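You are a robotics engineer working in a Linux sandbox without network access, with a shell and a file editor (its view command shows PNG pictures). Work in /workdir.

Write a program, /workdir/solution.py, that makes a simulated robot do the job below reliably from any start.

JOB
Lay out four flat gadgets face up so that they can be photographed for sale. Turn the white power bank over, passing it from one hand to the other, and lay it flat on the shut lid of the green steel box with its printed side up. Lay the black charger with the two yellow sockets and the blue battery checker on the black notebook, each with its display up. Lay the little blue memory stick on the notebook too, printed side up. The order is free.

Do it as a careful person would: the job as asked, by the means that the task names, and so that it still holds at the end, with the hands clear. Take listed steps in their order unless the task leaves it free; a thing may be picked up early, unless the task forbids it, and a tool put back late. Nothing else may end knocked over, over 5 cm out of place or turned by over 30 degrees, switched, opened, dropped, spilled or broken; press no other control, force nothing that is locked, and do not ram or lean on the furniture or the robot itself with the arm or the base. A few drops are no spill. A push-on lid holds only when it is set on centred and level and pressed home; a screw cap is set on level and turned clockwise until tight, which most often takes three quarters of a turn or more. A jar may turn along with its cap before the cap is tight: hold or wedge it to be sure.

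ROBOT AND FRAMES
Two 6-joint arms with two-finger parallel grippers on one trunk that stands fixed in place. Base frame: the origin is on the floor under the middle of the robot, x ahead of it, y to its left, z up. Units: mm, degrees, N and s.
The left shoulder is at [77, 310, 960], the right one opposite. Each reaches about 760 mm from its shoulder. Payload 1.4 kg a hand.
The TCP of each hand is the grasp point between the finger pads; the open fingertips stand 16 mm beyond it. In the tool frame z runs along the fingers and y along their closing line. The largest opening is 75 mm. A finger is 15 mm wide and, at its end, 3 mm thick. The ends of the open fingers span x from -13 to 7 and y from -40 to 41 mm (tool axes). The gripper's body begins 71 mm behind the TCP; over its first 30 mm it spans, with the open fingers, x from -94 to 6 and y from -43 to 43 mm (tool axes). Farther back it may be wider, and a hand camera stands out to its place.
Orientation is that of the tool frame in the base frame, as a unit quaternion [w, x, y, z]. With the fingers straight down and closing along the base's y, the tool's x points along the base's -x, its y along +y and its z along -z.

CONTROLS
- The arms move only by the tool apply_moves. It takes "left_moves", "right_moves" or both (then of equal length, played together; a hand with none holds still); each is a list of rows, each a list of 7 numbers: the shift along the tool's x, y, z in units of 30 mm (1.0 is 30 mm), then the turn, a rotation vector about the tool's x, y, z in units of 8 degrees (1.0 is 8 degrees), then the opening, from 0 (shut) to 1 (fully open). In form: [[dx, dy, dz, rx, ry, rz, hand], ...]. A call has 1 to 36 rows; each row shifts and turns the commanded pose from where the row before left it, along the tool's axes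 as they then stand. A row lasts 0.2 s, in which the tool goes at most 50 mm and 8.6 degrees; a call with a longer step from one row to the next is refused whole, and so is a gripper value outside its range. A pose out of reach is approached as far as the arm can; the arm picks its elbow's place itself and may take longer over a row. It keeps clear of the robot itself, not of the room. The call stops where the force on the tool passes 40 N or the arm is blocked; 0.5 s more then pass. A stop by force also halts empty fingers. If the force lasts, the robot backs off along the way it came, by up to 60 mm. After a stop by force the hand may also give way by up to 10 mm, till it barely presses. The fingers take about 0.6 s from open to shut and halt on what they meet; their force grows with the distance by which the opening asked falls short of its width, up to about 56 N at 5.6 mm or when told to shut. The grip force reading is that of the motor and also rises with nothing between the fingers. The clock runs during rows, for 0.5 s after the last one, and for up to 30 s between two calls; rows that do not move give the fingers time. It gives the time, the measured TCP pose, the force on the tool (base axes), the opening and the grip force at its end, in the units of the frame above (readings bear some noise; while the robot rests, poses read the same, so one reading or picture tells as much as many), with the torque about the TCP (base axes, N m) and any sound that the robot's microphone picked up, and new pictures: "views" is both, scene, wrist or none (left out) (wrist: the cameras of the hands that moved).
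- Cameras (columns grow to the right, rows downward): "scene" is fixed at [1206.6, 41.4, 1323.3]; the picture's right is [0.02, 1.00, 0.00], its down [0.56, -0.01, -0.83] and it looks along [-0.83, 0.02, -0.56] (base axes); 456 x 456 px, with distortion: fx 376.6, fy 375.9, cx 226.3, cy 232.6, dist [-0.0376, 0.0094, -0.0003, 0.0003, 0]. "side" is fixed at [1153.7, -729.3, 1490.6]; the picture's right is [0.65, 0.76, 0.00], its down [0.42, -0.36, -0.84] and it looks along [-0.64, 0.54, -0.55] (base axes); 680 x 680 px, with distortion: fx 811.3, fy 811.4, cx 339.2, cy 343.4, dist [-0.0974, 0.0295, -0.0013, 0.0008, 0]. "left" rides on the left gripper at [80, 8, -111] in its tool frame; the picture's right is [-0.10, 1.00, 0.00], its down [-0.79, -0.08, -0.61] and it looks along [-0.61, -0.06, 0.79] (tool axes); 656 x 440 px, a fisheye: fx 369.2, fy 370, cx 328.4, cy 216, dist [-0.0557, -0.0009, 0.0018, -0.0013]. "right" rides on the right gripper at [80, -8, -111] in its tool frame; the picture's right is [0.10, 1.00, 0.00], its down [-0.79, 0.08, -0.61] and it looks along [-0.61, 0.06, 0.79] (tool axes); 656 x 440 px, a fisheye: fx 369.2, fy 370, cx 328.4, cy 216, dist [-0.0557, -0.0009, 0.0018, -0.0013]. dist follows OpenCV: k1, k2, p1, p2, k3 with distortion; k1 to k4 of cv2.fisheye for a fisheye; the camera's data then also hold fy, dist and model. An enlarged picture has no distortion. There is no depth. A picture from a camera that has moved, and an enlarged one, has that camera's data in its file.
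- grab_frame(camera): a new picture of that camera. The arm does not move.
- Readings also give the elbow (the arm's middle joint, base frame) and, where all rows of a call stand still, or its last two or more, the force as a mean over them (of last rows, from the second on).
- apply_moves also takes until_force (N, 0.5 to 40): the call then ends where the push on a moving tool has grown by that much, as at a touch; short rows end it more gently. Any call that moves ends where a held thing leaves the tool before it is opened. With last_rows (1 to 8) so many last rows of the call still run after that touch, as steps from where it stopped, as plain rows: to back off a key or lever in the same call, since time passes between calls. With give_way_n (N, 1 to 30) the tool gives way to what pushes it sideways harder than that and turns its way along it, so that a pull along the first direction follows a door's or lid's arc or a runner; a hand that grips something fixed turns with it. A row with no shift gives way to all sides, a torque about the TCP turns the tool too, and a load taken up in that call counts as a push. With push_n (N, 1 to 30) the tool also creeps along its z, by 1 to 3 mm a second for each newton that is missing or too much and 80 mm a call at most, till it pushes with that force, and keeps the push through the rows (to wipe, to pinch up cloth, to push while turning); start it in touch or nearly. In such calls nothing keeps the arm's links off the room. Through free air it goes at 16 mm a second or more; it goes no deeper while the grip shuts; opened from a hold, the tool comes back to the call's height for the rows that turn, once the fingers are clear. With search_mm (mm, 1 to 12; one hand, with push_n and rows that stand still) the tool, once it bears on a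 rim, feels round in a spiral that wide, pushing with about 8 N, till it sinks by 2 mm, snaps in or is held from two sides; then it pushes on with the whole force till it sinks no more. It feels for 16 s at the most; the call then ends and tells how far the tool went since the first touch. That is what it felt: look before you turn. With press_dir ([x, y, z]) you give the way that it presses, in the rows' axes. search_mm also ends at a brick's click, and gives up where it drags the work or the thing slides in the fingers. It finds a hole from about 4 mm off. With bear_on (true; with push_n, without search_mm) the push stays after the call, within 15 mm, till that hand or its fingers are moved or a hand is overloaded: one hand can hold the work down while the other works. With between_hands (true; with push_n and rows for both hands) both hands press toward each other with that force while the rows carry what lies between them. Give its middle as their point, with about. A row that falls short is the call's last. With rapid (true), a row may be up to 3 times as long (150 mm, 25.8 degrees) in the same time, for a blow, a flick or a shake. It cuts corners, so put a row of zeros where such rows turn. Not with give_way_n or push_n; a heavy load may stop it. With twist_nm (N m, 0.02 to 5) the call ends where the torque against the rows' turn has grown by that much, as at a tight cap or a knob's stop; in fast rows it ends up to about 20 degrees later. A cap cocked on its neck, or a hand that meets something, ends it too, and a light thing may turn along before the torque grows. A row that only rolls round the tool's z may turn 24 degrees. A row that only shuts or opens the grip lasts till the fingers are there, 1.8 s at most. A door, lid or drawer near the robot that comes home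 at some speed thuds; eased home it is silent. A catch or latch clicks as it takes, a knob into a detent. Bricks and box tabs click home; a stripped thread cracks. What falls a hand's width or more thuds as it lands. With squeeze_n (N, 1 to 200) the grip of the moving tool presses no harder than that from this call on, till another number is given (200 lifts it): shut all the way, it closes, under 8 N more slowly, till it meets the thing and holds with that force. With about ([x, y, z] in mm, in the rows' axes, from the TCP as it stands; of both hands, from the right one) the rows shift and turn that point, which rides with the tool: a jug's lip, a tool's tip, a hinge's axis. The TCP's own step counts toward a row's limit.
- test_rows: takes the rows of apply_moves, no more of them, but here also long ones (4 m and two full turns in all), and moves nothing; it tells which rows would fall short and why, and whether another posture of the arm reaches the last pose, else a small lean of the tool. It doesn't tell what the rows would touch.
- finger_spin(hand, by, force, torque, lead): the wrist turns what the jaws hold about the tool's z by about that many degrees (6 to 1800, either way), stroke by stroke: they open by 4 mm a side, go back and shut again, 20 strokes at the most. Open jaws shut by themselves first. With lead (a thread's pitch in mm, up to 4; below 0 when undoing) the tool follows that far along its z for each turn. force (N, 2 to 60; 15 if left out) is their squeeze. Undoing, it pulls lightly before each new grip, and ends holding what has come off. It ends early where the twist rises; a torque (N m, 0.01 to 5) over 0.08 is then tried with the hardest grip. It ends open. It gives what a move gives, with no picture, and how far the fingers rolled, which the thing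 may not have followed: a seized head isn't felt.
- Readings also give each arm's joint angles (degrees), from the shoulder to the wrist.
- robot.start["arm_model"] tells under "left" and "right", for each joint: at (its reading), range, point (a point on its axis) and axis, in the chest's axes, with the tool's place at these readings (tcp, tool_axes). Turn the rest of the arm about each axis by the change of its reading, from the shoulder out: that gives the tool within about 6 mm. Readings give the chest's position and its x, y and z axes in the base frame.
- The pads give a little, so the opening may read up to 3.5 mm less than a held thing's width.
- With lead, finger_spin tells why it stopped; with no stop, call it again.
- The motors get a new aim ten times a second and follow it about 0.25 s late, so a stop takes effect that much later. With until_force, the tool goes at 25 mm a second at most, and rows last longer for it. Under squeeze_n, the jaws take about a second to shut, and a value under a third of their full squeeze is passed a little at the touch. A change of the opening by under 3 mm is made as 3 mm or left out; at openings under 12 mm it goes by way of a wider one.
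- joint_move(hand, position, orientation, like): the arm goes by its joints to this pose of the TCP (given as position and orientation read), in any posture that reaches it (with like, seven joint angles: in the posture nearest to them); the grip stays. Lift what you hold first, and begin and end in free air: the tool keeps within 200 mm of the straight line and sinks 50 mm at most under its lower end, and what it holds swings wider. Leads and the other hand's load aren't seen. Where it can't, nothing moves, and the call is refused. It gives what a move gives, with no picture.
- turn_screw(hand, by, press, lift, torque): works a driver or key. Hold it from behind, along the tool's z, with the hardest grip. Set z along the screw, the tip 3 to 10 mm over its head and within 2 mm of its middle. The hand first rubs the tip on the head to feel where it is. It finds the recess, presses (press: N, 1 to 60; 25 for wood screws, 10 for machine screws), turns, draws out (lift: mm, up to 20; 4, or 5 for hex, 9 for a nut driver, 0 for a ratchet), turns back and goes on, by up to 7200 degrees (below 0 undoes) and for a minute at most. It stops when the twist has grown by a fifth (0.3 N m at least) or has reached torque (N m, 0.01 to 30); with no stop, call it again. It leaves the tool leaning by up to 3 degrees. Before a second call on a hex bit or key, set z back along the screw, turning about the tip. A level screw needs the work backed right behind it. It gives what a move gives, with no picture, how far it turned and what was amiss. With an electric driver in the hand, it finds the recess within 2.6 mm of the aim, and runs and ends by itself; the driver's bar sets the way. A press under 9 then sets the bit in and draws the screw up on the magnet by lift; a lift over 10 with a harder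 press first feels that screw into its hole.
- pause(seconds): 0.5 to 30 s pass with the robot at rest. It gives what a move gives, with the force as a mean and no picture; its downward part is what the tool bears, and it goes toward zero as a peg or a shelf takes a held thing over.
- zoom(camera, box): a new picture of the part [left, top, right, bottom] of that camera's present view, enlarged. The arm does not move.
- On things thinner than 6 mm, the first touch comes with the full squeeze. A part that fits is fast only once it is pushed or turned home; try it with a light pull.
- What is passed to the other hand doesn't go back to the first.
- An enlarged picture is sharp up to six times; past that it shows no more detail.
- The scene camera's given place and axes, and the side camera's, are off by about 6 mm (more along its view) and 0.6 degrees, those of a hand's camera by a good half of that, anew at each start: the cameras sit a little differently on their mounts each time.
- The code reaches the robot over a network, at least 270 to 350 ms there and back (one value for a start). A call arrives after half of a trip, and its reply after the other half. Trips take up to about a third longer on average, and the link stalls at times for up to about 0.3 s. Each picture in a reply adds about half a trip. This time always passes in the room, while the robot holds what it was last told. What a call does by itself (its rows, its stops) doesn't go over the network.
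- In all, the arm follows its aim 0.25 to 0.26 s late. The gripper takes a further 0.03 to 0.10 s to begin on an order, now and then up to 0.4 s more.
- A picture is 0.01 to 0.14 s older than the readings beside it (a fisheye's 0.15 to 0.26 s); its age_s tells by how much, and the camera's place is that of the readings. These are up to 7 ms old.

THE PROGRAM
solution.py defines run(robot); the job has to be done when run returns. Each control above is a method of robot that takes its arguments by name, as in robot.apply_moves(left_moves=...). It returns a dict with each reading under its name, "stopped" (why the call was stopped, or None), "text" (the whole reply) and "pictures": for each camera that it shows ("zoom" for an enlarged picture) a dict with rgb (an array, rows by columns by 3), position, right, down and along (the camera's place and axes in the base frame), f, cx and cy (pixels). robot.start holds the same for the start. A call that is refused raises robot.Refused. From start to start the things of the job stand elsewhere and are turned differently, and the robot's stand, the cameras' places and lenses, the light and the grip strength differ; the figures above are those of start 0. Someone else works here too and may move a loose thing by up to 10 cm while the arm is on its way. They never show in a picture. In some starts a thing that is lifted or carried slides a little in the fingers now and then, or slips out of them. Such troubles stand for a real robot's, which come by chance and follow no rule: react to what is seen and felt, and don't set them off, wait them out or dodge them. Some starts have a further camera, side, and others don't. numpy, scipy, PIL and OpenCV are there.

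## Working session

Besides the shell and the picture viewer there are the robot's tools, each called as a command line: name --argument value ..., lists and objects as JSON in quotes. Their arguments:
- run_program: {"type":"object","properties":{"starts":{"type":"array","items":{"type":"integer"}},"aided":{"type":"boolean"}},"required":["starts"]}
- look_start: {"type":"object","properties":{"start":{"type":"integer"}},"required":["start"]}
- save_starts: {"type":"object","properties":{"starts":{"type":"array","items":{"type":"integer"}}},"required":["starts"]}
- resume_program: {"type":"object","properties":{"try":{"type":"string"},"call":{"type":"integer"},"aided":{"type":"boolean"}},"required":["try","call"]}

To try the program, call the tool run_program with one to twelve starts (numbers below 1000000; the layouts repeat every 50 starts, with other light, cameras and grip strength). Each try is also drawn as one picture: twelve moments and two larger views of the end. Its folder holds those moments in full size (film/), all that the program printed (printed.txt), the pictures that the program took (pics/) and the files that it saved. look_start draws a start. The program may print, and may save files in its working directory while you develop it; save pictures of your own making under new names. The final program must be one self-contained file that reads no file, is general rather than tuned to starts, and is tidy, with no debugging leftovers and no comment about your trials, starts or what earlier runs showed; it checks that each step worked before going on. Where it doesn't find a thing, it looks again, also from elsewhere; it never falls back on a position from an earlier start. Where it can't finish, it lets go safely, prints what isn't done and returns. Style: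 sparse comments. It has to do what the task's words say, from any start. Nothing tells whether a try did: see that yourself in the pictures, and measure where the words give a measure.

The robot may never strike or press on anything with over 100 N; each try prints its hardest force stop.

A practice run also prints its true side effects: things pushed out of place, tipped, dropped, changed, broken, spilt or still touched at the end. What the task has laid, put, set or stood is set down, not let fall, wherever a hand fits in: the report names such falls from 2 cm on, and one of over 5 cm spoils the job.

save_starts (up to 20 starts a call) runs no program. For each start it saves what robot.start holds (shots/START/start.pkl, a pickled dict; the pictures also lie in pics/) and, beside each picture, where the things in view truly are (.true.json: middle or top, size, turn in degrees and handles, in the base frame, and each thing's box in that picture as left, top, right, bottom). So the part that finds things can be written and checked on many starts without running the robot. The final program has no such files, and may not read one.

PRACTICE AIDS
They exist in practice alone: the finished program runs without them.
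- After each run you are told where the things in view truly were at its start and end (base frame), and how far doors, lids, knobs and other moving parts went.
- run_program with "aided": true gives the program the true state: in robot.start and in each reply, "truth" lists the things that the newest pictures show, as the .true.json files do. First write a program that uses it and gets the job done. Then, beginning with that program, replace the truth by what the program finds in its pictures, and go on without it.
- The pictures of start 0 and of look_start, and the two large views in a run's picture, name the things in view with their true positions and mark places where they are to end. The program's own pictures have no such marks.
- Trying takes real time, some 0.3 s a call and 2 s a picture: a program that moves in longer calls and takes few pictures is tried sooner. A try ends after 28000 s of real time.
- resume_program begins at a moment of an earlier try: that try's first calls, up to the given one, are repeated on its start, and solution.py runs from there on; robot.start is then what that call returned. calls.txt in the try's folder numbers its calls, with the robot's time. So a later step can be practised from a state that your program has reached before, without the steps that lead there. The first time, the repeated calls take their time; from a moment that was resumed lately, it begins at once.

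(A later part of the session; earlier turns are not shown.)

```bash
cd /workdir && cat src/e_arm.py
```

```text
# ---------------------------------------------------------------- arms

FRICTION = np.array([0.18, 0.15, 0.08, 0.23, 0.29, 0.24])   # degrees, with the arm drawn in
FRICTION_GROWTH = 1.25                                      # degrees more for each metre of lever
FLEX = np.array([0, 2.0, 0, 3.5, 0, 0])                     # unread degrees for each metre of lever
STIFFNESS = np.array([1.4, 1.4, 1.4, 0.2, 0.22, 0.22])      # N m a degree
# An arm's errors: of its six joints, of the tool's turn, and of its place among the things.
ERROR_MEAN = np.r_[0, -0.95, 0.5, -0.95, np.zeros(8)]
ERROR_SPREAD = np.array([1, 0.4, 0.4, 2.2, 1.8, 1.8, 0.5, 0.6, 0.5, 12, 8, 1.5])
OPEN = 75.0
PRESS = 5.5  # N on a thing that is drawn along the table
SAG = 10.0   # degrees by which a load may have tipped in the fingers


class Setback(Exception):
    """A step that didn't work; the job looks again and goes on from what it sees."""


@dataclass
class Load:
    kind: Kind
    grasp: np.ndarray   # the tool in the thing's axes


class Link:
    """The robot, with its latest readings."""

    def __init__(self, robot):
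        self.robot, self.reply = robot, robot.start

    def play(self, **moves):
        try:
            self.reply = self.robot.apply_moves(**moves)
        except self.robot.Refused as refusal:
            return str(refusal)
        return self.reply["stopped"]

    def grab(self, camera):
        return self.robot.grab_frame(camera=camera)["pictures"][camera]

    def zoom(self, boxes):
        return stitch([self.robot.zoom(camera="scene", box=box)["pictures"]["zoom"] for box in boxes])


class Arm:
    """Moves a hand to true poses: it learns the joints' errors from its camera and allows for friction and sag."""

    def __init__(self, link, hand):
        self.link, self.hand = link, hand
        self.command, self.grip = read_pose(link.reply, hand), 1.0
        self.drag, self.bias = np.zeros(6), np.zeros(6)
        self.errors, self.spread, self.looks = ERROR_MEAN, np.diag(ERROR_SPREAD), []
        self.anchor, self.residue = np.eye(4), np.zeros(6)
        self.shots, self.mount = [], camera_mount(hand)
        self.load, self.force = None, np.zeros(3)   # what the hand is to exert on its load, or with its fingertips
        x, y, _ = link.reply["pictures"]["scene"]["position"]
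        swing = 70 * SIDE[hand] if x < 550 and y * SIDE[hand] > 0 else 0   # out of the scene camera's way
        self.rest = tool_frame(arm_root(hand) + about(2, swing) @ [165, 0, 15], swing, 8)

    @property
    def width(self):
        return self.link.reply[self.hand + "_grip_width"]

    @property
    def joints(self):
        return joints_of(self.hand, read_pose(self.link.reply, self.hand))

    @property
    def pose(self):
        return self.true_pose(self.joints)

    def modelled(self, q, errors):
        joints, tool, offset = np.split(errors, [6, 9], -1)
        return shifted(tool_of(self.hand, q + joints + FLEX * levers(q)) @ frame(turn(tool)), offset)

    def modelled_joints(self, T):
        joints, tool, offset = np.split(self.errors, [6, 9])
        q = joints_of(self.hand, shifted(T, -offset) @ frame(turn(-tool))) - joints
        return q - FLEX * levers(q)

    def doubt(self, q):
        """How far the tool may be shifted and turned from where the model has it."""
        return np.linalg.norm(twist(self.modelled(q, self.errors), self.modelled(q, self.errors + self.spread)), axis=0)

    def room(self, T):
        return joint_room(self.modelled_joints(T))

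    def local(self, T):
        """What the last look added to the model, fading with the distance from it."""
        return self.residue * np.exp(-(distance(T, self.anchor) / 120) ** 2)[..., None]

    def true_pose(self, q):
        T = self.modelled(q, self.errors)
        return twisted(T, self.local(T))

    def joints_for(self, T):
        return self.modelled_joints(twisted(T, -self.local(T)))

    def learn(self, q, tool, registered):
        """Takes in a seen pose of the tool; its x and y count only where a known thing gave them."""
        self.looks.append((q, tool, np.array([registered / 1.5] * 2 + [1] + [5] * 3)))
        joints, tools, weights = map(np.array, zip(*self.looks))

        def misfit(errors):
            seen = twist(self.modelled(joints, errors), tools) * weights
            return np.r_[seen.ravel(), (errors - ERROR_MEAN) / ERROR_SPREAD]

        fit = least_squares(misfit, self.errors, loss="soft_l1", f_scale=2, max_nfev=20)
        self.errors, self.spread = fit.x, np.linalg.cholesky(np.linalg.inv(fit.jac.T @ fit.jac)).T
        self.anchor = self.modelled(q, self.errors)
        self.residue = twist(self.anchor, tool) * (weights[-1] > 0)

    def snapshot(self):
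        """A picture with the hand masked out, the joints that it was taken at, and its camera's likely pose."""
        picture = self.link.grab(self.hand)
        if self.load is None and self.width > OPEN - 2 and len(self.shots) < 5:
            self.shots.append((picture, self.width))
            mount, self.mount = self.mount, fit_mount(self.hand, self.shots)
            self.looks = [(q, tool @ mount @ inv(self.mount), weights) for q, tool, weights in self.looks]
        q = joints_of(self.hand, camera_of(picture) @ inv(camera_mount(self.hand)))
        held = self.load and corners_of(self.load.kind, inv(self.load.grasp), 3)
        return mask_hand(picture, self.mount, self.width, held), q, self.true_pose(q) @ self.mount

    def look(self):
        """A picture, its joints, its camera's pose, and whether the mat gave that pose its turn and height."""
        picture, q, camera = self.snapshot()
        level = level_camera(picture, camera)
        if level is None or np.any(np.abs(twist(camera, level)) > 3 * self.doubt(q) + [1, 1, 5, 1, 1, 1]):
            return picture, q, camera, False
        return picture, q, level, True

    def calibrate(self):
        picture, q, camera, levelled = self.look()
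        if levelled:
            self.learn(q, camera @ inv(self.mount), False)
        return picture, camera

    def aim_for(self, q):
        """The joints' aims that bring them to q, against their friction and with the wanted force."""
        point = inv(self.load.grasp) if self.load else frame(p=15 * UP)
        places = (tool_of(self.hand, q + np.eye(7, 6)) @ point)[:, :3, 3]
        torques = np.degrees(places[:6] - places[6]) @ self.force / 1000
        return q + self.drag * (FRICTION + FRICTION_GROWTH * np.abs(levers(q))) + torques / STIFFNESS

    def send(self, rows):
        for i in range(0, len(rows), 36):
            stopped = self.link.play(**{self.hand + "_moves": rows[i:i + 36]})
            if stopped:
                self.command, self.bias = read_pose(self.link.reply, self.hand), np.zeros(6)
                raise Setback(f"the {self.hand} arm was stopped: {stopped}")
            if "out of reach" in self.link.reply["text"]:
                self.reckon_command()

    def reckon_command(self):
        """A row that falls short leaves the command about where the arm has got to."""
        self.command = tool_of(self.hand, self.aim_for(self.joints))

    def follow(self, path, speed):
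        """Plays a densely sampled path of poses, easing in and out, at up to speed mm a row."""
        steps = np.linalg.norm(twist(path[:-1], path[1:]).reshape(-1, 2, 3), axis=2)
        length = np.r_[0, np.cumsum((steps / [speed, min(6.5, speed / 3)]).max(1) + 1e-6)]
        pace = np.minimum(1, np.arange(1, np.ceil(length[-1]) + 3) / 3)
        marks = np.r_[0, np.cumsum(np.minimum(pace, pace[::-1]))]
        q = stack(*(np.interp(marks / marks[-1] * length[-1], length, joint) for joint in self.joints_for(path).T))
        aims, offset = [], joints_of(self.hand, self.command) - self.aim_for(q[0])
        for before, now, share in zip(q, q[1:], np.linspace(1, 0, len(q))[1:]):
            self.drag = np.clip(self.drag + (now - before) / 0.15, -1, 1)
            aims.append(self.aim_for(now) + share * offset)
        poses = np.concatenate([self.command[None], tool_of(self.hand, np.array(aims))])
        self.command = poses[-1]
        self.send(rows_between(poses, self.grip))

    def line(self, T, speed=12, start=None):
        start = self.pose if start is None else twisted(start, self.bias)
        self.follow(between(start, twisted(T, self.bias), np.linspace(0, 1, 12)), speed)

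    def error(self, T):
        """What is missing to T, in its axes."""
        return (twist(self.pose, T).reshape(2, 3) @ T[:3, :3]).ravel()

    def trim(self, T, tolerance, tries=4):
        """Small steps until the tool is at T, or something holds it up."""
        limit = np.array([4, 4, 4, 1, 1, 1])
        for _ in range(tries):
            if np.all(np.abs(self.error(T)) < tolerance):
                break
            missing = twist(self.pose, T)
            self.bias = np.clip(self.bias + np.clip(0.6 * missing, -limit, limit), -3 * limit, 3 * limit)
            self.line(T)
            if self.load and self.pose[2, 3] - T[2, 3] > max(7, -missing[2] - 2):
                break

    def go(self, T, tolerance, speed=12, tries=4):
        self.line(T, speed)
        self.trim(T, tolerance, tries)

    def set_width(self, width):
        self.grip = float(np.clip(width / OPEN, 0, 1))
        self.send([[0, 0, 0, 0, 0, 0, self.grip]] * 3)

    def take(self, kind, grasp):
        self.load, self.force = Load(kind, grasp), kind.weight * UP

    def release(self, width):
        self.load, self.force = None, np.zeros(3)
        self.set_width(width)

    def holds(self, kind):
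        return kind.size[1] - 5 < self.width < np.ptp(bounds_of(kind), axis=0)[1] + 3.5

    def check_load(self):
        if not self.holds(self.load.kind):
            raise Setback(f"the {self.load.kind.name} slipped out")

    def watch_load(self, picture):
        """Corrects the grasp from a picture of the load; gives how far that has slid."""
        load, old = self.load, self.load.grasp
        load.grasp = fit_grasp(mask_hand(picture, self.mount, self.width), self.mount, load.kind, old)
        return distance(old, load.grasp)

    def raised(self, T, height):
        """T lifted toward a height, as far as the arm reaches."""
        poses = shifted(T, np.linspace(0, max(0, height - T[2, 3]), 20)[:, None] * UP)
        room = self.room(poses)
        return poses[np.cumprod(room >= min(1, room[0])).sum() - 1]

    def travel(self, world, T, width=None):
        """Goes to T over whatever lies between, no higher than needed."""
        balls, skip = hand_balls(OPEN), ()
        if self.load:
            sagging = [body_balls(self.load.kind, about_tool @ inv(self.load.grasp))
                       for about_tool in frame(about(1, np.array([-SAG, SAG])))]
            balls, skip = np.concatenate([balls, *sagging]), (self.load.kind,)
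        start, s, best = self.pose, np.linspace(0, 1, 30)[:, None], None
        for height, straight in itertools.product(np.arange(740, 1041, 12), (True, False)):
            a, b = self.raised(start, height), self.raised(T, height)
            across = self.true_pose(self.joints_for(a) * (1 - s) + self.joints_for(b) * s)
            if straight:
                across[:, :3, 3] = a[:3, 3] * (1 - s) + b[:3, 3] * s
            path = np.concatenate([between(start, a, s[::6, 0]), across, between(b, T, s[::6, 0]), T[None]])
            q = self.joints_for(path)
            room = joint_room(q)
            if room.min() < min(1, room[0], room[-1]) - 1 or np.abs(np.diff(q, axis=0)).max() > 25:
                continue
            gaps = np.minimum(*world.clearances(across, balls, skip))
            spare = (gaps - np.minimum(18, np.minimum(gaps[0] + 150 * s[:, 0], gaps[-1] + 150 * s[::-1, 0]))).min()
            spare = min(spare, gaps.min() - 8)
            if best is None or spare > best[0] + 1:
                best = spare, path
            if spare > -0.5:
                break
        if best is None or best[0] < -12:
            raise Setback(f"the {self.hand} hand has no clear way")
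        self.bias, self.grip = np.zeros(6), self.grip if width is None else width / OPEN
        self.follow(best[1], 22 if self.load else 36)
        if distance(self.pose, T) > 14:
            self.reckon_command()

    def descend(self, T, up=UP):
        """Lowers the open hand to T; tells whether it got there."""
        self.line(T, 5)
        short = twist(T, self.pose)[:3] @ up
        if short > 1.2:
            self.line(shifted(T, -min(short, 6) * up), 4, T)
        return twist(T, self.pose)[:3] @ up < 4

    def touch_down(self, T, lag):
        """Lowers the tool to T and on until it is held up by so many millimetres; gives the aim that it is left at."""
        aim, start, self.force = shifted(T, -lag * UP), None, np.zeros(3)
        for _ in range(9):
            self.line(aim, 4, start)
            held = self.pose[2, 3] - aim[2, 3]
            if 0.7 * lag < held < lag + 7:
                return aim
            start, aim = aim, shifted(aim, (held - lag if held > lag else -np.clip(lag - held, 3, 8)) * UP)
        raise Setback("nothing was felt under the hand")

    def drag_to(self, T, weight):
        """Presses the fingertips on a thing and draws it along until the tool is at T."""
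        try:
            for effort in (0, 1, 1.2, 1.5, 1.9):
                missing = twist(self.pose, T)[:3] * [1, 1, 0]
                if np.linalg.norm(missing) < 3.5:
                    break
                self.force = effort * (0.2 * PRESS + 0.55 * weight) * missing / np.linalg.norm(missing) - PRESS * UP
                self.line(T if effort else shifted(T, -missing), 6)
        finally:
            self.force = np.zeros(3)
        rest = frame(T[:3, :3], self.pose[:3, 3])
        self.line(rest, 6)
        return rest
```

```bash
cd /workdir && cat src/c_things.py
```

```text
# ---------------------------------------------------------------- finding things

@dataclass(frozen=True, eq=False)
class Kind:
    name: str
    size: tuple         # of the body: length, width, height
    corner: float       # radius of the upright edges
    bevel: float        # radius of the level edges
    weight: float       # N
    tone: str           # the colour by which it stands out
    marks: tuple = ()   # light patches on its face: x from, x to, y from, y to


CHARGER = Kind("charger", (102, 58, 33), 7, 3, 2.4, "dark",
               ((-30, 25, -18, 22), (34.5, 44.5, 6, 22), (-42, -37, -10, 16), (33.5, 45.5, -23, -19.5),
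                (33.5, 45.5, -1.5, 2), (-29, 25, -23.3, -20.3)))
CHECKER = Kind("checker", (84, 50, 18), 5, 2, 0.9, "blue", ((-33.5, 33.5, -9.5, 17), (-27, 27, -20.7, -16.5)))
STICK = Kind("memory stick", (46, 18, 9), 3, 2, 0.1, "indigo", ((-14, 5, -2.5, 2.5),))
BANK = Kind("power bank", (140, 68, 16), 8, 3, 2.5, "white")
NOTEBOOK = Kind("notebook", (210, 148, 13), 4, 0, 3, "plain", ((41, 52, -30, 26),))
BOX = Kind("box", (234, 158, 73), 8, 1, 15, "green")
GADGETS, SUPPORTS = (CHARGER, CHECKER, STICK), (NOTEBOOK, BOX)
LEAST_FIT = {CHARGER: 0.72, CHECKER: 0.72, STICK: 0.6, BANK: 0.66, NOTEBOOK: 0.68, BOX: 0.66}
LEAN_GAIN = {CHARGER: 0.1, CHECKER: 0.1, BANK: 0.2}   # how much better a propped pose has to fit than a flat one
# The line of print: its box, the step to the bare face beside it, and whether it is lighter (1) or darker (-1).
PRINTS = {BANK: ((-39.7, -37.7, -15, 15), (4.5, 0), -1), STICK: ((-13, 4, -1.5, 1.5), (0, 4.5), 1)}
LEAST_PRINT = {BANK: 0.04, STICK: 0.06}
PROUD = {CHARGER: (1, 1, 3, 3), CHECKER: (0, 0, 2, 0), STICK: (0, 12, 0, 0), NOTEBOOK: (0, 0, 0, 7)}


def bounds_of(kind):
    """Low and high corner of a thing in its own axes, with plug, sockets or spiral."""
    back, front, right, left = PROUD.get(kind, (0, 0, 0, 0))
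    half = np.array(kind.size) / 2
    return -half - [back, right, 0], half + [front, left, 0]


def corners_of(kind, T, margin=0.0):
    low, high = bounds_of(kind)
    return place(T, grid(*zip(low - margin, high + margin)))


class View:
    """A picture redrawn on a level plane as seen from above, with a map for each tone."""

    def __init__(self, picture, camera, low, high, cell, height=TABLE, neutral=None):
        self.eye, self.low, self.cell, self.height = camera[:3, 3], np.asarray(low, float), cell, height
        X, Y = np.meshgrid(*(np.arange(a, b, cell) for a, b in zip(low, high)), indexing="ij")
        uv, seen = on_plane(picture, camera, X, Y, height)
        self.seen = seen.astype(np.float32)
        self.rgb = cv2.remap(picture["rgb"], uv, None, cv2.INTER_CUBIC, borderMode=cv2.BORDER_REPLICATE)
        log = np.log(self.rgb.astype(np.float32) + 10)
        self.gray = log.mean(2)
        light = cv2.morphologyEx(blur(self.gray, 0.4 / cell), cv2.MORPH_CLOSE, disc(4 / cell))
        lines = cv2.morphologyEx(light - blur(self.gray, 0.4 / cell), cv2.MORPH_CLOSE, disc(6 / cell))
        lines = cv2.morphologyEx(lines, cv2.MORPH_OPEN, disc(5 / cell))
        if neutral is None:
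            neutral = np.median(log[seen & (lines >= np.percentile(lines[seen], 70))], 0) if seen.any() else np.zeros(3)
        self.neutral = neutral
        red, green, blue = np.moveaxis(blur(log, 0.6 / cell) - neutral, 2, 0)
        rough = max(0.08, np.percentile(lines[seen], 75)) if seen.any() else 1
        smooth = 1 - ramp(lines / rough, 0.2, 0.5)
        shade = light - neutral.mean()
        hue = dict(blue=ramp(blue - red, 0.35, 0.7), green=ramp(green - blue, 0.12, 0.3))
        plain = smooth * (1 - np.maximum(hue["blue"], hue["green"]))
        clipped = ramp(blur(self.rgb[..., 2], 0.6 / cell), 222, 240)   # too bright to tell the blues apart
        reddish = ramp((blue - green) / np.maximum(blue - red, 0.1), 0.41, 0.48)
        indigo = ramp(blue - red, 0.2, 0.45) * np.maximum(reddish, clipped)
        self.tones = dict(hue, indigo=cv2.morphologyEx(indigo, cv2.MORPH_CLOSE, disc(8 / cell)),
                          white=plain * ramp(shade, 0.05, 0.35),
                          dark=np.maximum(plain * ramp(-shade, -0.5, -0.1), ramp(-shade, 0.2, 0.7) * (1 - hue["blue"])),
                          plain=plain * (1 - 0.5 * ramp(shade, -0.1, 0.3)))
        if cell == 1:
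            mat = mat_response(self.gray, self.seen, self.low)[1]
            self.tones["mat"] = cv2.resize(mat, self.gray.shape[::-1])
        bluer, greener = (blue - red).astype(np.float32), 2 * (green - blue).astype(np.float32)
        self.edges = dict(blue=bluer, indigo=bluer, green=greener, white=self.gray, dark=-light,
                          plain=0.5 * smooth - 0.5 * light, any=log)

    def pixels(self, points):
        ray = points - self.eye
        spot = self.eye[:2] + ray[..., :2] * ((self.height - self.eye[2]) / np.minimum(ray[..., 2:], -1))
        return ((spot - self.low) / self.cell)[..., ::-1]

    def shadow(self, solids):
        mask = np.zeros(self.seen.shape, np.uint8)
        for points in solids:
            cv2.fillConvexPoly(mask, cv2.convexHull(np.clip(self.pixels(points), -2e4, 2e4).astype(np.int32)), 1)
        return mask


def outline(kind, T, eye, spacing):
    """Points on the straight runs of a body's silhouette, and their outward directions."""
    half = np.array(kind.size) / 2
    points, normals = [], []
    for axis, side in itertools.product((0, 1), (-1, 1)):
        n = max(2, round((kind.size[1 - axis] - 2 * kind.corner) / spacing))
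        along = ((np.arange(n) + 0.5) / n * 2 - 1) * (half[1 - axis] - kind.corner)
        normal = side * np.eye(3)[axis]
        points.append(along[:, None] * np.eye(3)[1 - axis] + normal * (half[axis] - kind.bevel))
        normals.append(np.tile(normal, (n, 1)))
    points, normals = np.concatenate(points), np.concatenate(normals)
    ray = place(inv(T), eye[None]) - points
    out, up = (ray * normals).sum(-1, keepdims=True), ray[..., 2:]
    graze = (normals * up - UP * out) / np.hypot(out, up)
    level = 1 if kind is NOTEBOOK else np.sign(graze[..., 2:])
    points = points + kind.bevel * graze + UP * level * (half[2] - kind.bevel)
    return place(T, points), normals @ np.swapaxes(T[..., :3, :3], -1, -2)


def marked(kind, x, y):
    return sum((ramp(np.minimum(x - x0, x1 - x), -1, 1) * ramp(np.minimum(y - y0, y1 - y), -1, 1)
                for x0, x1, y0, y1 in kind.marks), 0 * x)


def mean_at(view, seen, image, points, doubt=0.0):
    pixels = view.pixels(points)
    weight = sample(seen, pixels)
    return ((sample(image, pixels) * weight).mean(-1) + 0.15 * doubt) / (weight.mean(-1) + 0.15)


def fill(view, seen, kind, T):
    x, y = grid(*(np.linspace(-1, 1, n) * (s / 2 - kind.bevel - 1.5) for s, n in zip(kind.size, (9, 5)))).T
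    face = stack(x, y, kind.size[2] / 2)[marked(kind, x, y) < 0.5]
    return mean_at(view, seen, view.tones[kind.tone], place(T, face))


def match(view, seen, kind, T):
    """How well the tone fills the body and ends at its outline, from 0 to 1, for many poses."""
    tone, gap = view.tones[kind.tone], 1.5 + kind.size[1] / 40
    rim, out = outline(kind, T, view.eye, kind.size[1] / 5)
    inner = mean_at(view, seen, tone, np.concatenate([rim - gap * out, rim - 1.6 * gap * out], -2))
    outer = mean_at(view, seen, tone, np.concatenate([rim + gap * out, rim + 2.5 * gap * out], -2), 0.3)
    return (0.65 * inner + 0.35 * fill(view, seen, kind, T) - outer + 0.04) / 0.87


def face_match(view, seen, kind, T, gap=1.0):
    """How much of the rims of its markings the top face shows, from 0 to 1, for many poses."""
    points, normals = [], []
    for x0, x1, y0, y1 in kind.marks:
        ring = np.array([[x0, y0, 0], [x1, y0, 0], [x1, y1, 0], [x0, y1, 0], [x0, y0, 0]])
        for a, b in zip(ring, ring[1:]):
            length = np.linalg.norm(b - a)
            n = max(1, round(length / 3.5))
            points.append(a + (b - a) * (np.arange(n)[:, None] + 0.5) / n + UP * kind.size[2] / 2)
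            normals.append(np.tile(np.cross(b - a, UP) / length, (n, 1)))
    points, normals = np.concatenate(points), np.concatenate(normals)
    inner, outer = (view.pixels(place(T, points + side * gap * normals)) for side in (-1, 1))
    gray, weight = blur(view.gray, 0.6 * gap / view.cell), sample(seen, inner)
    contrast = sample(gray, inner) - sample(gray, outer)
    contrast = contrast / (np.abs(contrast) + 0.08)
    return 1.3 * (contrast * weight).sum(-1) / np.maximum(weight.sum(-1), 0.6 * len(points))


def rim_match(view, kind, T):
    """How much of the outline shows as an edge of any colour, for many poses; the ends count as much as the sides."""
    rim, out = outline(kind, T, view.eye, 6)
    inner, outer = (view.pixels(rim + side * 2.5 * out) for side in (-1, 1))
    colours, weight = blur(view.edges["any"], 1 / view.cell), sample(view.seen, inner) * sample(view.seen, outer)
    contrast = np.abs(sample(colours, inner) - sample(colours, outer)).max(-1)
    ends = np.abs((out * T[..., None, :3, 0]).sum(-1))
    return (weight * (1 + ends) * contrast / (contrast + 0.15)).sum(-1) / ((weight * (1 + ends)).sum(-1) + 10)


def end_match(view, kind, T, edges):
    """How sharply the end that faces the eye stands out, from 0 to 1, for many poses."""
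    x, y, z = np.array(kind.size) / 2
    near = np.sign(place(inv(T), view.eye[None])[..., :1])
    rise, run = np.linspace(kind.bevel + 2 - z, z - kind.bevel - 2, 5), np.linspace(kind.corner - y, y - kind.corner, 6)
    back, foot = x - 0.8 * kind.corner, 0.4 * kind.bevel
    rim = np.concatenate([stack(back, -y, rise), stack(back, y, rise), stack(x - foot, run, foot - z)])
    out = np.repeat([[0, -1, 0], [0, 1, 0], [0.5, 0, -0.8]], [5, 5, 6], 0)
    image, score = blur(view.edges[edges], 0.8 / view.cell), 0
    for gap in (1, 2.5):
        inner, outer = (view.pixels(place(T, (rim + side * gap * out) * stack(near[..., 0], 1, 1))) for side in (-1, 1))
        contrast = sample(image, inner) - sample(image, outer)
        if edges == "any":
            contrast = 1.3 * np.abs(contrast).max(-1)
        contrast = contrast * sample(view.seen, inner) * sample(view.seen, outer)
        score = score + 0.65 * (contrast / (np.abs(contrast) + 0.3)).mean(-1)
    return score


def print_strength(view, seen, kind, T):
    """How strongly a line of print stands out from the top face toward either end, and whether both ends are in view."""
    (x0, x1, y0, y1), (dx, dy), sign = PRINTS[kind]
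    x, y = grid(np.linspace(x0, x1, 13), np.linspace(y0, y1, 13)).T
    poses = T @ flat(0, 0, 0, np.array([0, 180]))[:, None] @ frame(p=spread(1.5, 0.125)[:, None] * [dx, dy, 0])
    strips = np.array([view.pixels(place(poses, stack(x + k * dx, y + k * dy, kind.size[2] / 2))) for k in (0, -1, 1)])
    shown = sample(seen, strips).min(0)
    line, *flanks = sign * (sample(view.gray, strips) * shown).sum(-1) / np.maximum(shown.sum(-1), 0.4 * len(x))
    return float((line - np.maximum(*flanks)).max()), bool(shown.mean((1, 2)).min() > 0.6)


def snap(view, seen, kind, T, edges, sigma=(8, 8, 0, 0, 0, 6), reaches=(4, 2.5, 1.5, 1.5)):
    """Draws a pose onto the edges in the view; sigma (mm, degrees) is its freedom in its own axes."""
    run = np.linspace(-0.5, 0.5, 13) * min(16, kind.size[1] / 2)
    start, free = T, np.array(sigma) > 0
    prior = np.diag(1 / np.array(sigma, float)[free] ** 2)
    for reach in reaches:
        rim, out = outline(kind, T, view.eye, np.ptp(run))
        offsets = spread(reach + 1, 0.25)
        strips = rim[:, None, None] + offsets[:, None, None] * out[:, None, None] + \
            run[:, None] * np.cross(T[:3, 2], out)[:, None, None]
        pixels = view.pixels(strips)
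        shown = sample(seen, pixels).min(1)
        share = shown / (shown.sum(1, keepdims=True) + 1e-6)
        profile = np.einsum("nor...,nr->no...", sample(view.edges[edges], pixels), share)
        fall = profile[:, :-8] - profile[:, 8:]
        fall = np.abs(fall).max(-1) if edges == "any" else np.maximum(fall, 0)
        offsets = offsets[4:-4]
        peak = (fall * (1 - 0.3 * (offsets / reach) ** 2)).argmax(1)
        top = fall[np.arange(len(peak)), peak]
        near = np.maximum(fall - 0.7 * top[:, None], 0) * (np.abs(offsets - offsets[peak, None]) < 1.3)
        error = near @ offsets / (near.sum(1) + 1e-9)
        weight = ramp(top, 0.04, 0.25) * shown.mean(1)
        # An edge is seen to move only across the plane that it spans with the eye.
        across = np.cross(np.cross(T[:3, 2], out), rim - view.eye)
        across = across / (across * out).sum(1, keepdims=True) @ T[:3, :3]
        A = np.c_[across, np.radians(np.cross(place(inv(T), rim), across))][:, free]
        back = inv(T) @ start
        step = np.zeros(6)
        step[free] = robust_solve(A, error, weight / 0.6 ** 2, 0.4 * reach, prior,
                                  prior @ np.r_[back[:3, 3], turn_vector(back[:3, :3])][free])
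        T = T @ frame(turn(step[3:]), step[:3])
    support = (weight * (np.abs(error - A @ step[free]) < 1)).sum()
    return T, support / max(shown.mean(1).sum(), 0.4 * len(rim))


def around(T, reach, step, swing, swing_step):
    x, y, yaw = grid(spread(reach, step), spread(reach, step), spread(swing, swing_step)).T
    return T @ flat(x, y, 0, yaw)


def best_of(poses, score):
    scores = np.concatenate([score(part) for part in np.array_split(poses, len(poses) // 2000 + 1)])
    return poses[scores.argmax()], float(scores.max())


def settle(view, seen, kind, T, reach, swing):
    """The best pose near T, and how well it fits."""
    if kind in (CHARGER, CHECKER):
        for step, swing_step, gap in ((1.5, 3, 1.5), (0.5, 1, 1), (0.25, 0.4, 1)):
            T, score = best_of(around(T, reach, step, swing, swing_step), lambda P: face_match(view, seen, kind, P, gap))
            reach, swing = 1.1 * step, 1.1 * swing_step
        return T, score * min(1.0, 0.4 + float(fill(view, seen, kind, T)))
    step, swing_step = 1 + kind.size[1] / 30, 450 / (kind.size[0] + 40)
    for _ in range(2):
        T, _ = best_of(around(T, reach, step, swing, swing_step), lambda P: match(view, seen, kind, P))
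        reach, step, swing, swing_step = step, step / 2, swing_step, swing_step / 3
    T, _ = snap(view, seen, kind, T, kind.tone)
    if kind.marks:
        T, _ = best_of(T @ flat(0, 0, 0, np.array([0, 180])), lambda P: face_match(view, seen, kind, P, 1.5))
    return T, float(match(view, seen, kind, T))


def lean(view, seen, kind, T):
    """The best pose near the flat pose T of a thing that is propped up on one side, and how well it fits."""
    half, by = np.array(kind.size) / 2, np.zeros(5)

    def posed(by):
        R = about(2, yaw_of(T) + by[:, 2]) @ turn(by[:, 3:] @ np.eye(2, 3))
        ray = place(T, stack(by[:, 0], by[:, 1], half[2])) - view.eye
        top = T[2, 3] - half[2] + np.abs(R[:, 2]) @ half + R[:, 2, 2] * half[2]
        return frame(R, view.eye + ray * ((top - view.eye[2]) / ray[:, 2])[:, None] - R[:, :, 2] * half[2])

    def score(by):
        return face_match(view, seen, kind, posed(by), gap) if kind.marks else match(view, seen, kind, posed(by))

    for scale, gap in ((1, 3), (0.6, 2), (0.3, 1.4), (0.15, 1), (0.08, 1)):
        by, fit = best_of(by + grid(*[spread(2, 1)] * 5) * [4, 4, 6, 11, 11] * scale, score)
    return posed(by[None])[0], fit


def fit_grasp(picture, mount, kind, grasp):
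    """The grasp on a held thing as its hand's picture shows it; it changes only where the thing has clearly slid."""
    eye = frame(about(0, 180), (0, 0, 120))
    view, tool = View(picture, eye, (-110, -70), (110, 100), 0.5, 0), eye @ inv(mount)

    def slid(slides):
        return grasp @ inv(frame(about(1, slides[..., 2]), stack(slides[..., 0], 0, slides[..., 1])))

    def score(slides):
        T = tool @ inv(slid(slides))
        face = face_match(view, view.seen, kind, T, 1.2) if kind.marks else 0
        return rim_match(view, kind, T) + 0.6 * (end_match(view, kind, T, "any") + face) \
            - np.linalg.norm(slides / [250, 250, 90], axis=1)

    slide, _ = best_of(grid(spread(18, 2), np.arange(-6, kind.size[2], 2), spread(15, 3)), score)
    slide, best = best_of(slide + grid(spread(2, 1), spread(2, 1), spread(3, 1)), score)
    return slid(slide) if best > score(grid(*[spread(3, 1.5)] * 2, (0,))).max() + 0.2 else grasp


def tone_seeds(view, seen, kind, z):
    x, y = grid(*(np.arange(a, b, max(4, kind.size[1] / 7)) for a, b in zip(WORK_LOW, WORK_HIGH))).T
    size = int(kind.size[1] / view.cell)
    filled = sample(cv2.blur(view.tones[kind.tone] * seen, (size, size)), view.pixels(stack(x, y, z)))
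    keep = np.argsort(-filled)[:max(1, min(1500, np.count_nonzero(filled > 0.3)))]
    poses = flat(x[keep, None], y[keep, None], z, np.arange(0, 180, 12.0)).reshape(-1, 4, 4)
    return poses, np.concatenate([match(view, seen, kind, P) for P in np.array_split(poses, len(poses) // 2000 + 1)])


def face_seeds(view, seen, kind, z):
    X, Y = np.meshgrid(*(np.arange(a, b, 2.0) for a, b in zip(WORK_LOW, WORK_HIGH)), indexing="ij")
    pixels = view.pixels(stack(X, Y, z + kind.size[2] / 2))
    slopes = np.gradient(sample(blur(view.gray, 1.5 / view.cell), pixels))
    weight = sample(seen, pixels) / (np.hypot(*slopes) + 0.04)
    best, yaws = np.zeros(X.shape, np.float32), np.zeros(X.shape)
    U, V = np.meshgrid(spread(54, 2), spread(54, 2), indexing="ij")
    for yaw in range(0, 360, 6):
        kernels = np.gradient(marked(kind, *np.moveaxis(stack(U, V) @ about(2, yaw)[:2, :2], 2, 0)))
        score = sum(cv2.filter2D(s * weight, -1, k) for s, k in zip(slopes, kernels)) / np.hypot(*kernels).sum()
        yaws[score > best] = yaw
        best = np.maximum(best, score)
    peaks = best >= cv2.dilate(best, disc(4))
    return flat(X[peaks], Y[peaks], z, yaws[peaks]), best[peaks]


def candidates(view, seen, kind, base=TABLE, count=4):
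    """The best few poses of a thing anywhere in the view, each with its fit."""
    by_face = kind in (CHARGER, CHECKER)
    poses, scores = (face_seeds if by_face else tone_seeds)(view, seen, kind, base + kind.size[2] / 2)
    found = []
    while len(found) < count and scores.max() > 0.15:
        seed = poses[scores.argmax()]
        T, fit = settle(view, seen, kind, seed, *((3, 6) if by_face else (max(4, kind.size[1] / 7), 12)))
        if kind in LEAN_GAIN and 0.3 < fit < 1:
            propped, better = lean(view, seen, kind, T)
            if better > max(0.9, fit + LEAN_GAIN[kind]) and fill(view, seen, kind, propped) > 0.5:
                T, fit = propped, better - 0.05
        found.append((T, fit))
        scores[distance(poses, seed) < kind.size[1] / 2] = 0
    return sorted(found, key=lambda fit: -fit[1])
```

```bash
cd /workdir && cat dev/lg.sh; dev/lg.sh 030_start253 170 | tail -80; cat runs/030_start253/printed.txt | grep -v "^ *\[" | tail -5; ls runs/030_start253
```

```text
#!/bin/bash
# brief log
grep -vE "line\(|trim\(|park\(|<- None at|travel\(|look .*dlevel|approach\(|let_go|touch_down|descend|  <- |sight\(|survey\(|carry\(|pick\(|sight_load\(|set_width|sight_held|print |_step\(" /workdir/runs/$1/log.txt | grep -vE "!! (approach|pick|carry|gadget_step|bank_step|lay|slide)" | sed -E 's/^ *([0-9]+) +[0-9.]+ +/\1 /' | cut -c1-${2:-170}
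9 register(right)
10 settle memory stick [499.5 -313.9 724.5 y-87.0] -> ([503.5 -326.3 724.5 y-87.2], 0.80)
10 settle checker [382.7 -52.9 729.0 y-104.0] -> ([384.9 -64.8 729.0 y-104.0], 0.74)
10 settle charger [351.4 -154.4 736.5 y166.6] -> ([354.9 -166.8 736.5 y166.6], 0.80)
12 plan_gadget((left, right), (charger, checker, memory stick)) -> Carry(memory stick,right,cost 2.4,to [506.0 42.3 737.5 y3.0],grasp <-6.8 0.0 13.2 az-0.0 t-20.0 r0.0>,n
14 settle memory stick [499.5 -313.9 724.5 y-87.0] -> ([495.5 -313.5 724.5 y-87.2], 0.99)
16 settle memory stick [499.5 -313.9 724.5 y-87.2] -> ([499.6 -317.7 724.5 y-87.3], 0.87)
20 lay(right, [506.0 42.3 737.5 y3.0], notebook)
21 DROP after 10 of 22 rows memory stick [502.8 -168.3 797.0 y-51.1]
22 !! travel: Setback DROP memory stick
22 recover()
32 register(left)
33 settle memory stick [505.6 -169.7 724.5 y-51.3] -> ([507.9 -170.9 724.5 y-49.8], 0.89)
33 settle checker [382.7 -52.9 729.0 y-104.0] -> ([383.0 -53.0 729.0 y-104.4], 1.04)
33 settle charger [351.4 -154.4 736.5 y166.6] -> ([352.2 -155.3 736.5 y167.6], 0.57)
33 register(right)
34 settle memory stick [505.6 -169.7 724.5 y-51.3] -> ([505.4 -166.2 724.5 y129.2], 0.75)
34 settle checker [382.7 -52.9 729.0 y-104.0] -> ([383.1 -52.5 729.0 y-104.0], 0.70)
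34 settle charger [351.4 -154.4 736.5 y166.6] -> ([352.4 -154.4 736.5 y166.6], 0.91)
36 plan_gadget((left, right), (charger, checker, memory stick)) -> Carry(charger,right,cost 2.9,to [520.9 -11.0 749.5 y93.0],grasp <2.7 -0.0 7.1 az180.0 t10.0 r0.0>,noteb
38 settle charger [351.4 -154.4 736.5 y166.6] -> ([349.8 -154.5 736.5 y167.0], 1.16)
40 settle charger [351.4 -154.4 736.5 y167.0] -> ([351.7 -154.4 736.5 y167.0], 1.16)
44 lay(right, [520.9 -11.0 749.5 y93.0], notebook)
45 DROP after 13 of 15 rows charger [509.8 -18.4 780.5 y98.4]
46 !! travel: Setback DROP charger
46 recover()
56 settle notebook [574.5 -2.1 726.5 y-177.0] -> ([574.9 -2.4 726.5 y-176.7], 0.79)
56 register(left)
57 settle memory stick [505.6 -169.7 724.5 y-51.3] -> ([507.7 -171.3 724.5 y-51.1], 0.85)
57 settle checker [382.7 -52.9 729.0 y-104.0] -> ([382.2 -52.8 729.0 y-104.0], 1.04)
57 settle charger [506.4 -19.0 749.5 y97.4] -> ([506.2 -19.5 749.5 y97.8], 0.89)
59 plan_gadget((left, right), (charger, checker, memory stick)) -> Carry(charger,right,cost 2.5,to [612.2 -24.3 749.5 y3.3],grasp <-4.1 0.0 6.6 az-0.0 t-34.0 r0.0>,notebo
61 settle charger [506.4 -19.0 749.5 y97.4] -> ([505.8 -18.3 749.5 y97.4], 0.82)
63 settle charger [506.4 -19.0 749.5 y97.4] -> ([505.5 -18.6 749.5 y97.4], 0.50)
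68 lay(right, [612.2 -24.3 749.5 y3.3], notebook)
70 follow_support(right, notebook)
71 settle notebook [574.9 -2.4 726.5 y-176.7] -> ([574.7 -2.5 726.5 y-177.0], 0.86)
86 plan_gadget((left, right), (checker, memory stick)) -> Carry(memory stick,right,cost 1.6,to [511.1 -53.7 737.5 y3.0],grasp <-18.9 0.0 13.1 az-0.0 t-10.0 r0.0>,notebook
88 settle memory stick [505.6 -169.7 724.5 y-51.2] -> ([504.4 -168.3 724.5 y-51.1], 1.00)
90 settle memory stick [505.6 -169.7 724.5 y-51.1] -> ([506.2 -171.5 724.5 y-50.8], 1.00)
95 lay(right, [511.1 -53.7 737.5 y3.0], notebook)
97 follow_support(right, notebook)
98 settle notebook [574.5 -2.3 726.5 y-177.0] -> ([574.9 -2.2 726.5 y-177.2], 0.87)
111 plan_gadget((left, right), (checker)) -> Carry(checker,right,cost 1.1,to [507.6 11.9 742.0 y-86.9],grasp <5.5 -0.0 10.2 az180.0 t-20.0 r0.0>,notebook) 
113 settle checker [382.7 -52.9 729.0 y-104.0] -> ([382.2 -52.8 729.0 y-104.0], 1.10)
116 settle checker [382.7 -52.9 729.0 y-104.0] -> ([382.2 -52.8 729.0 y-104.0], 1.11)
120 lay(right, [507.6 11.9 742.0 y-86.9], notebook)
121 DROP after 7 of 9 rows checker [486.9 4.1 785.3 y-89.7]
122 !! travel: Setback DROP checker
122 recover()
132 settle notebook [574.5 -2.5 726.5 y-176.9] -> ([574.8 -2.9 726.5 y-176.7], 0.75)
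132 settle memory stick [510.2 -54.0 737.5 y2.8] -> ([509.6 -54.3 737.5 y3.4], 0.67)
134 plan_gadget((left, right), (checker)) -> Carry(checker,left,cost 1.3,to [507.9 11.3 742.0 y-86.7],grasp <-6.3 0.0 10.0 az-0.0 t-27.0 r0.0>,notebook) 
136 settle checker [492.5 5.8 742.0 y-89.6] -> ([496.5 6.8 742.0 y-90.0], 1.11)
139 settle checker [492.5 5.8 742.0 y-90.0] -> ([492.8 5.5 742.0 y-90.0], 1.12)
143 lay(left, [507.9 11.3 742.0 y-86.7], notebook)
145 follow_support(left, notebook)
146 settle notebook [574.8 -2.9 726.5 y-176.7] -> ([574.8 -3.2 726.5 y-176.9], 0.86)
157 settle memory stick [509.8 -54.3 737.5 y3.7] -> ([510.1 -53.9 737.5 y3.0], 0.76)
159 plan_slide((right), power bank) -> (right, <423.8 147.6 752.5 az60.0 t-27.0 r0.0>, [-20. -30.   0.]) 
159 slide(power bank, right, <423.8 147.6 752.5 az60.0 t-27.0 r0.0>, [-20. -30.   0.])
161 settle power bank [427.2 153.5 728.0 y-2.7] -> ([426.8 153.6 728.0 y-2.9], 0.90)
163 settle power bank [427.2 153.5 728.0 y-2.9] -> ([427.1 154.2 728.0 y-2.7], 0.86)
164 drag_to(right, <403.2 116.0 752.5 az60.1 t-27.0 r0.0>, 2.50)
175 settle memory stick [510.1 -53.9 737.5 y3.0] -> ([510.2 -54.3 737.5 y2.7], 0.76)
179 settle power bank [408.3 127.7 728.0 y-2.0] -> ([409.5 127.6 728.0 y-2.0], 0.96)
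184 settle power bank [408.3 127.7 728.0 y-2.0] -> ([409.0 127.4 728.0 y-2.1], 0.86)
188 pass_over(power bank)
188 plan_pass(power bank, right, ([-27.1  -0.   -8.7] [ 31.3   0.  177.3]), left, <14.2 0.0 10.1 az-0.0 t-25.0 r0.0>) -> ([400. -60. 870.] [-87.8  23.5  23.5]) 
191 held [ 2.9 -3.7  0.1 -0.7  0.3 -0.8] 0.93
191 take_over(power bank, ([406.2 -60.6 868.7] [-89.   23.4  22.8]), <14.2 0.0 10.1 az-0.0 t-25.0 r0.0>)
193 held [ 1.4  1.5  0.4 -0.2  0.5 -0.2] 0.75
195 held [ 0.5  0.3 -0.6  0.   0.1  0.3] 0.77
201 lay(left, [417.8 317.0 802.0 y0.1], box)
203 follow_support(left, box)
204 settle box [417.8 312.0 756.5 y0.1] -> ([418.4 311.2 756.5 y-0.0], 0.84)
215 settle memory stick [510.2 -54.3 737.5 y2.7] -> ([510.2 -54.3 737.5 y2.7], 0.76)
217 recover()
217 run() -> None 
217 cpu 63
Setback: DROP memory stick
Setback: DROP charger
Setback: DROP checker
Done: all four things lie in their places.
calls 217 t 372
calls.txt
film
film.png
held.pkl
log.txt
looks.pkl
pics
printed.txt
rec.pkl
solution.py
```

```bash
cd /workdir && cat dev/z_log.py; cat dev/ed.py; cat dev/rp.py; cat dev/pics.py
```

```text
# ======== DEV LOGGING (not part of the final file)
import time as _time, traceback as _tb, pickle as _pk
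np.set_printoptions(precision=1, suppress=True, linewidth=200)
_LOG = open("log.txt", "w"); _DEPTH = [0]; _STATE = {"n": 0, "t": 0}
def _fmt(a):
    if isinstance(a, Kind): return a.name
    if isinstance(a, Arm): return a.hand
    if isinstance(a, Carry): return f"Carry({a.kind.name},{a.arm.hand},cost {a.cost:.1f},to {_fmt(a.target)},grasp {_fmt(a.grasp)},{_fmt(a.support)})"
    if isinstance(a, np.ndarray) and a.shape == (4, 4):
        if a[2, 2] < -0.5 and abs(a[2,1])<0.3:
            return f"<{a[0,3]:.1f} {a[1,3]:.1f} {a[2,3]:.1f} az{np.degrees(np.arctan2(-a[0,1],a[1,1])):.1f} t{np.degrees(np.arcsin(a[2,0])):.1f} r{np.degrees(np.arcsin(a[2,1])):.1f}>"
        if a[2, 2] > 0.999: return f"[{a[0,3]:.1f} {a[1,3]:.1f} {a[2,3]:.1f} y{yaw_of(a):.1f}]"
        return f"({a[:3,3]} {turn_vector(a[:3,:3])})"
    if isinstance(a, np.ndarray): return str(a) if a.size < 14 else f"arr{a.shape}"
    if isinstance(a, (float, np.floating)): return f"{a:.2f}"
    if isinstance(a, (tuple, list)): return "(" + ", ".join(_fmt(x) for x in a[:6]) + ")"
    if isinstance(a, (int, str, bool, type(None), np.bool_)): return str(a)
    return "."
def _log(*a):
    _LOG.write(f"{_STATE['n']:4d} {_STATE['t']:6.1f} " + "  " * _DEPTH[0] + " ".join(x if isinstance(x, str) else _fmt(x) for x in a) + "\n"); _LOG.flush()
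def _wrap(owner, name, after=None, enter=True):
    get = (lambda: owner[name]) if isinstance(owner, dict) else (lambda: getattr(owner, name))
    try: f = get()
    except (KeyError, AttributeError): return
    def g(*a, **k):
        args = ", ".join(s for s in map(_fmt, a) if s != ".")
        if enter: _log(f"{name}({args})")
        _DEPTH[0] += 1
        try: r = f(*a, **k)
        except Exception as e:
            _log(f"!! {name}: {type(e).__name__} {e}"); raise
        finally: _DEPTH[0] -= 1
        extra = after(r, *a) if after else None
        if not enter: _log(f"{name}({args}) -> {_fmt(r)} {extra or ''}")
        elif r is not None or extra: _log(f"  <- {_fmt(r)} {extra or ''}")
        return r
    if isinstance(owner, dict): owner[name] = g
    else: setattr(owner, name, g)
class _Robot:
    def __init__(s, r):
        s.r, s.start, s.Refused = r, r.start, r.Refused
        if "scene" not in s.start["pictures"]: s.start = dict(s.start, pictures=r.grab_frame(camera="scene")["pictures"]); _STATE["n"] += 1
    def __getattr__(s, name):
        def call(**k):
            out = getattr(s.r, name)(**k); _STATE["n"] += 1; _STATE["t"] = out.get("time", _STATE["t"])
            if out.get("truth"): _STATE["truth"] = out["truth"]
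            if out.get("stopped"): _log("STOPPED", str(out["stopped"]))
            if out.get("sound"): _log("SOUND", str(out["sound"]))
            return out
        return call
def _arm(r, s, *a): return f"at {_fmt(s.pose)} w{s.width:.1f} F{np.array(s.link.reply[s.hand+'_force'])}"
def _world(r, s, *a):
    return " ".join(f"{k.name.split()[-1]}{_fmt(T)}" for k, T in s.world.poses.items()) + f" edge {s.world.edge}"
for _n in "park approach pick lay slide pass_over gadget_step bank_step recover follow_support register set_aside search take_over bring_in_reach".split(): _wrap(Job, _n)
_wrap(Job, "survey", _world); _wrap(Job, "run", None, False)
_wrap(Job, "sight", lambda r, s, arm, kind, *a: f"{_fmt(s.world.poses[kind])} hand {_fmt(arm.pose)} res {arm.residue}")
for _n in "line set_width reckon_command".split(): _wrap(Arm, _n, _arm, False)
_wrap(Arm, "descend", _arm); _wrap(Arm, "drag_to", _arm); _wrap(Arm, "travel", _arm); _wrap(Arm, "touch_down", _arm); _wrap(Arm, "trim", lambda r, s, T, *a: f"{s.error(T)}", False)
_look = Arm.look
def _l(s):
    r = _look(s); _log("look", s, "NO LEVEL" if not r[3] else f"dlevel {twist(s.true_pose(r[1]) @ s.mount, r[2])[2:]}")
    if r[3]: _LOOKS.append(dict(n=_STATE["n"], hand=s.hand, q=r[1], camera=r[2], load=s.load and (s.load.kind.name, s.load.grasp), drag=s.drag.copy()))
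    return r
_LOOKS, _HELD, _ARMS, _LOADS = [], [], {}, []
_snapshot = Arm.snapshot
def _sn(s):
    r = _snapshot(s); _STATE["shot"] = r; _ARMS[s.hand] = s; return r
Arm.snapshot = _sn
_held = Job.sight_held
def _h(s, arm, kind, T, doubt):
    r = _held(s, arm, kind, T, doubt); _log("held", twist(np.eye(4), inv(T) @ r[0]), r[1])
    _HELD.append(dict(picture=_STATE["shot"][0], camera=_STATE["shot"][2], T=T, doubt=doubt, out=r[0])); return r
Job.sight_held = _h
_ps = print_strength
def print_strength(v, seen, k, T):
    r = _ps(v, seen, k, T); _log("print", k, str(r[1]), f"{r[0]:.3f}"); return r
Arm.look = _l
for _n in "plan_gadget plan_slide plan_pass".split(): _wrap(globals(), _n, None, False)
_settle = settle
def settle(*a):
    r = _settle(*a)
    if _tb.extract_stack(limit=2)[0].name != "candidates" and (_tb.extract_stack(limit=2)[0].name != "confirm" or r[1] < 0.8): _log("settle", a[2], a[3], "->", r)
    return r
_snap = snap
def snap(*a):
    r = _snap(*a)
    return r
_REC = []
_send = Arm.send
def _s(s, rows):
    _send(s, rows)
    st = [f.name for f in _tb.extract_stack() if f.name not in ("g", "_s", "<module>")]
    _REC.append(dict(n=_STATE["n"], hand=s.hand, cmd=joints_of(s.hand, s.command), q=s.joints, drag=s.drag.copy(), load=s.load and (s.load.kind.name, s.load.grasp), force=s.force, w=s.width, stack=st[-6:], rows=len(rows)))
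Arm.send = _s
_run = run
def run(robot):
    t = _time.process_time()
    try: _run(_Robot(robot))
    except Exception:
        _log(_tb.format_exc()); print(_tb.format_exc()[-600:])
    _pk.dump(_REC, open("rec.pkl", "wb")); _pk.dump(_HELD, open("held.pkl", "wb"))
    _pk.dump(dict(looks=_LOOKS, arms={h: (a.mount, a.errors, a.looks) for h, a in _ARMS.items()}), open("looks.pkl", "wb"))
    _log(f"cpu {_time.process_time() - t:.0f}")
    print(f"calls {_STATE['n']} t {_STATE['t']:.0f}")
_wl = Arm.watch_load
def _w(s, p):
    old = s.load.grasp; r = _wl(s, p)
    if r: _log("SLID", s.load.kind, twist(np.eye(4), inv(s.load.grasp) @ old))
    return r
Arm.watch_load = _w
def sub(p,a,b,n=1):
    p='/workdir/src/'+p; s=open(p).read(); assert s.count(a)>=1,(p,a); assert n==0 or s.count(a)==n,(p,a,s.count(a)); open(p,'w').write(s.replace(a,b))
def cut(p,a,b,new):
    p='/workdir/src/'+p; s=open(p).read(); i=s.index(a); j=s.index(b,i); open(p,'w').write(s[:i]+new+s[j:])
from h5 import *
from p3 import FL, poly
import re
def state(name, n):
    """Job with the world as logged at the survey that ended at call n."""
    run=glob.glob('/workdir/runs/'+name.replace('/','_start'))[0]; idx=picindex(run); lines=open(run+'/log.txt').read().split('\n')
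    ends=[i for i,l in enumerate(lines) if '<- None ' in l and ' edge ' in l and int(l.split()[0])<=n]; i=ends[-1]
    j0=max(k for k in range(i) if 'survey()' in lines[k]); n0=int(lines[j0].split()[0])
    ns=[k for k in sorted(idx) if k>n0 and 'zoom' in idx[k]]; start=load(run+'/pics/000_scene') if os.path.exists(run+'/pics/000_scene.png') else None
    first=[k for k in sorted(idx) if 'zoom' in idx[k]]; cnt=next(c for c,(a,b) in enumerate(zip(first,first[1:]),1) if b!=a+1)
    if start is not None: cnt=len(zoom_boxes(start))
    p0=stitch([load(idx[k]) for k in first[:cnt]]); cam=level_camera(p0,camera_of(load(idx[first[0]])))
    p=stitch([load(idx[k]) for k in ns[:cnt]])
    j=Job.__new__(Job); j.world=w=World(); j.misses=Counter(); j.tries=Counter(); j.fallen=set(); j.passed=False; j.face_up={k:k is not BANK for k in GOALS}
    l=FL(); l.reply['pictures']['scene']['position']=cam[:3,3]; l.reply.update(left_grip_width=75,right_grip_width=75); j.left,j.right=j.arms=[Arm(l,h) for h in SIDE]
    d=pickle.load(open(run+'/looks.pkl','rb'))
    for a in j.arms:
        l.reply[a.hand+'_position']=list(a.rest[:3,3]); x,y,z,ww=Rotation.from_matrix(a.rest[:3,:3]).as_quat(); l.reply[a.hand+'_orientation']=[ww,x,y,z]
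        if a.hand in d['arms']: a.mount,a.errors=d['arms'][a.hand][:2]
    for k in KINDS:
        m=re.search(k.name.split()[-1]+r'\[(\S+) (\S+) (\S+) y(\S+)\]',lines[i])
        if m: w.poses[k]=flat(*map(float,m.groups()))
    j.view=v=j.without_hands(View(p,cam,WORK_LOW-[60,0],WORK_HIGH+[0,140],1.0)); w.find_edge(v); w.map_clutter(v)
    return j
def show(j,extra=()):
    w=j.world; X,Y=np.meshgrid(*(np.arange(a,b,1.0) for a,b in zip(WORK_LOW,WORK_HIGH)),indexing='ij')
    im=sample(j.view.rgb,j.view.pixels(stack(X,Y,TABLE))).copy()
    for (top,near),c in zip(w.clutter,((255,255,0),(255,128,0),(255,0,0))):
        m=cv2.resize((near>500).astype(np.uint8),im.shape[1::-1]); cv2.drawContours(im,cv2.findContours(m,cv2.RETR_LIST,cv2.CHAIN_APPROX_NONE)[0],-1,c,1)
    for k,T in w.poses.items(): poly(im,k,T,(0,255,0))
    for k,T in extra: poly(im,k,T,(0,255,255))
    return im
if __name__=='__main__':
    save('a',sheet([show(state(a.split(':')[0],int(a.split(':')[1])))[:520,200:] for a in sys.argv[1:]],2))
from h5 import *
ims=[]
for a in sys.argv[1:]:
    r,n=a.split(':'); run=glob.glob('/workdir/runs/'+r.replace('/','_start'))[0]; p=load(picindex(run)[int(n)])
    im=cv2.resize(p['rgb'],(492,330),interpolation=cv2.INTER_AREA); cv2.putText(im,a,(2,320),0,0.5,(255,255,0),1); ims.append(im)
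save('near',sheet(ims,3))
```

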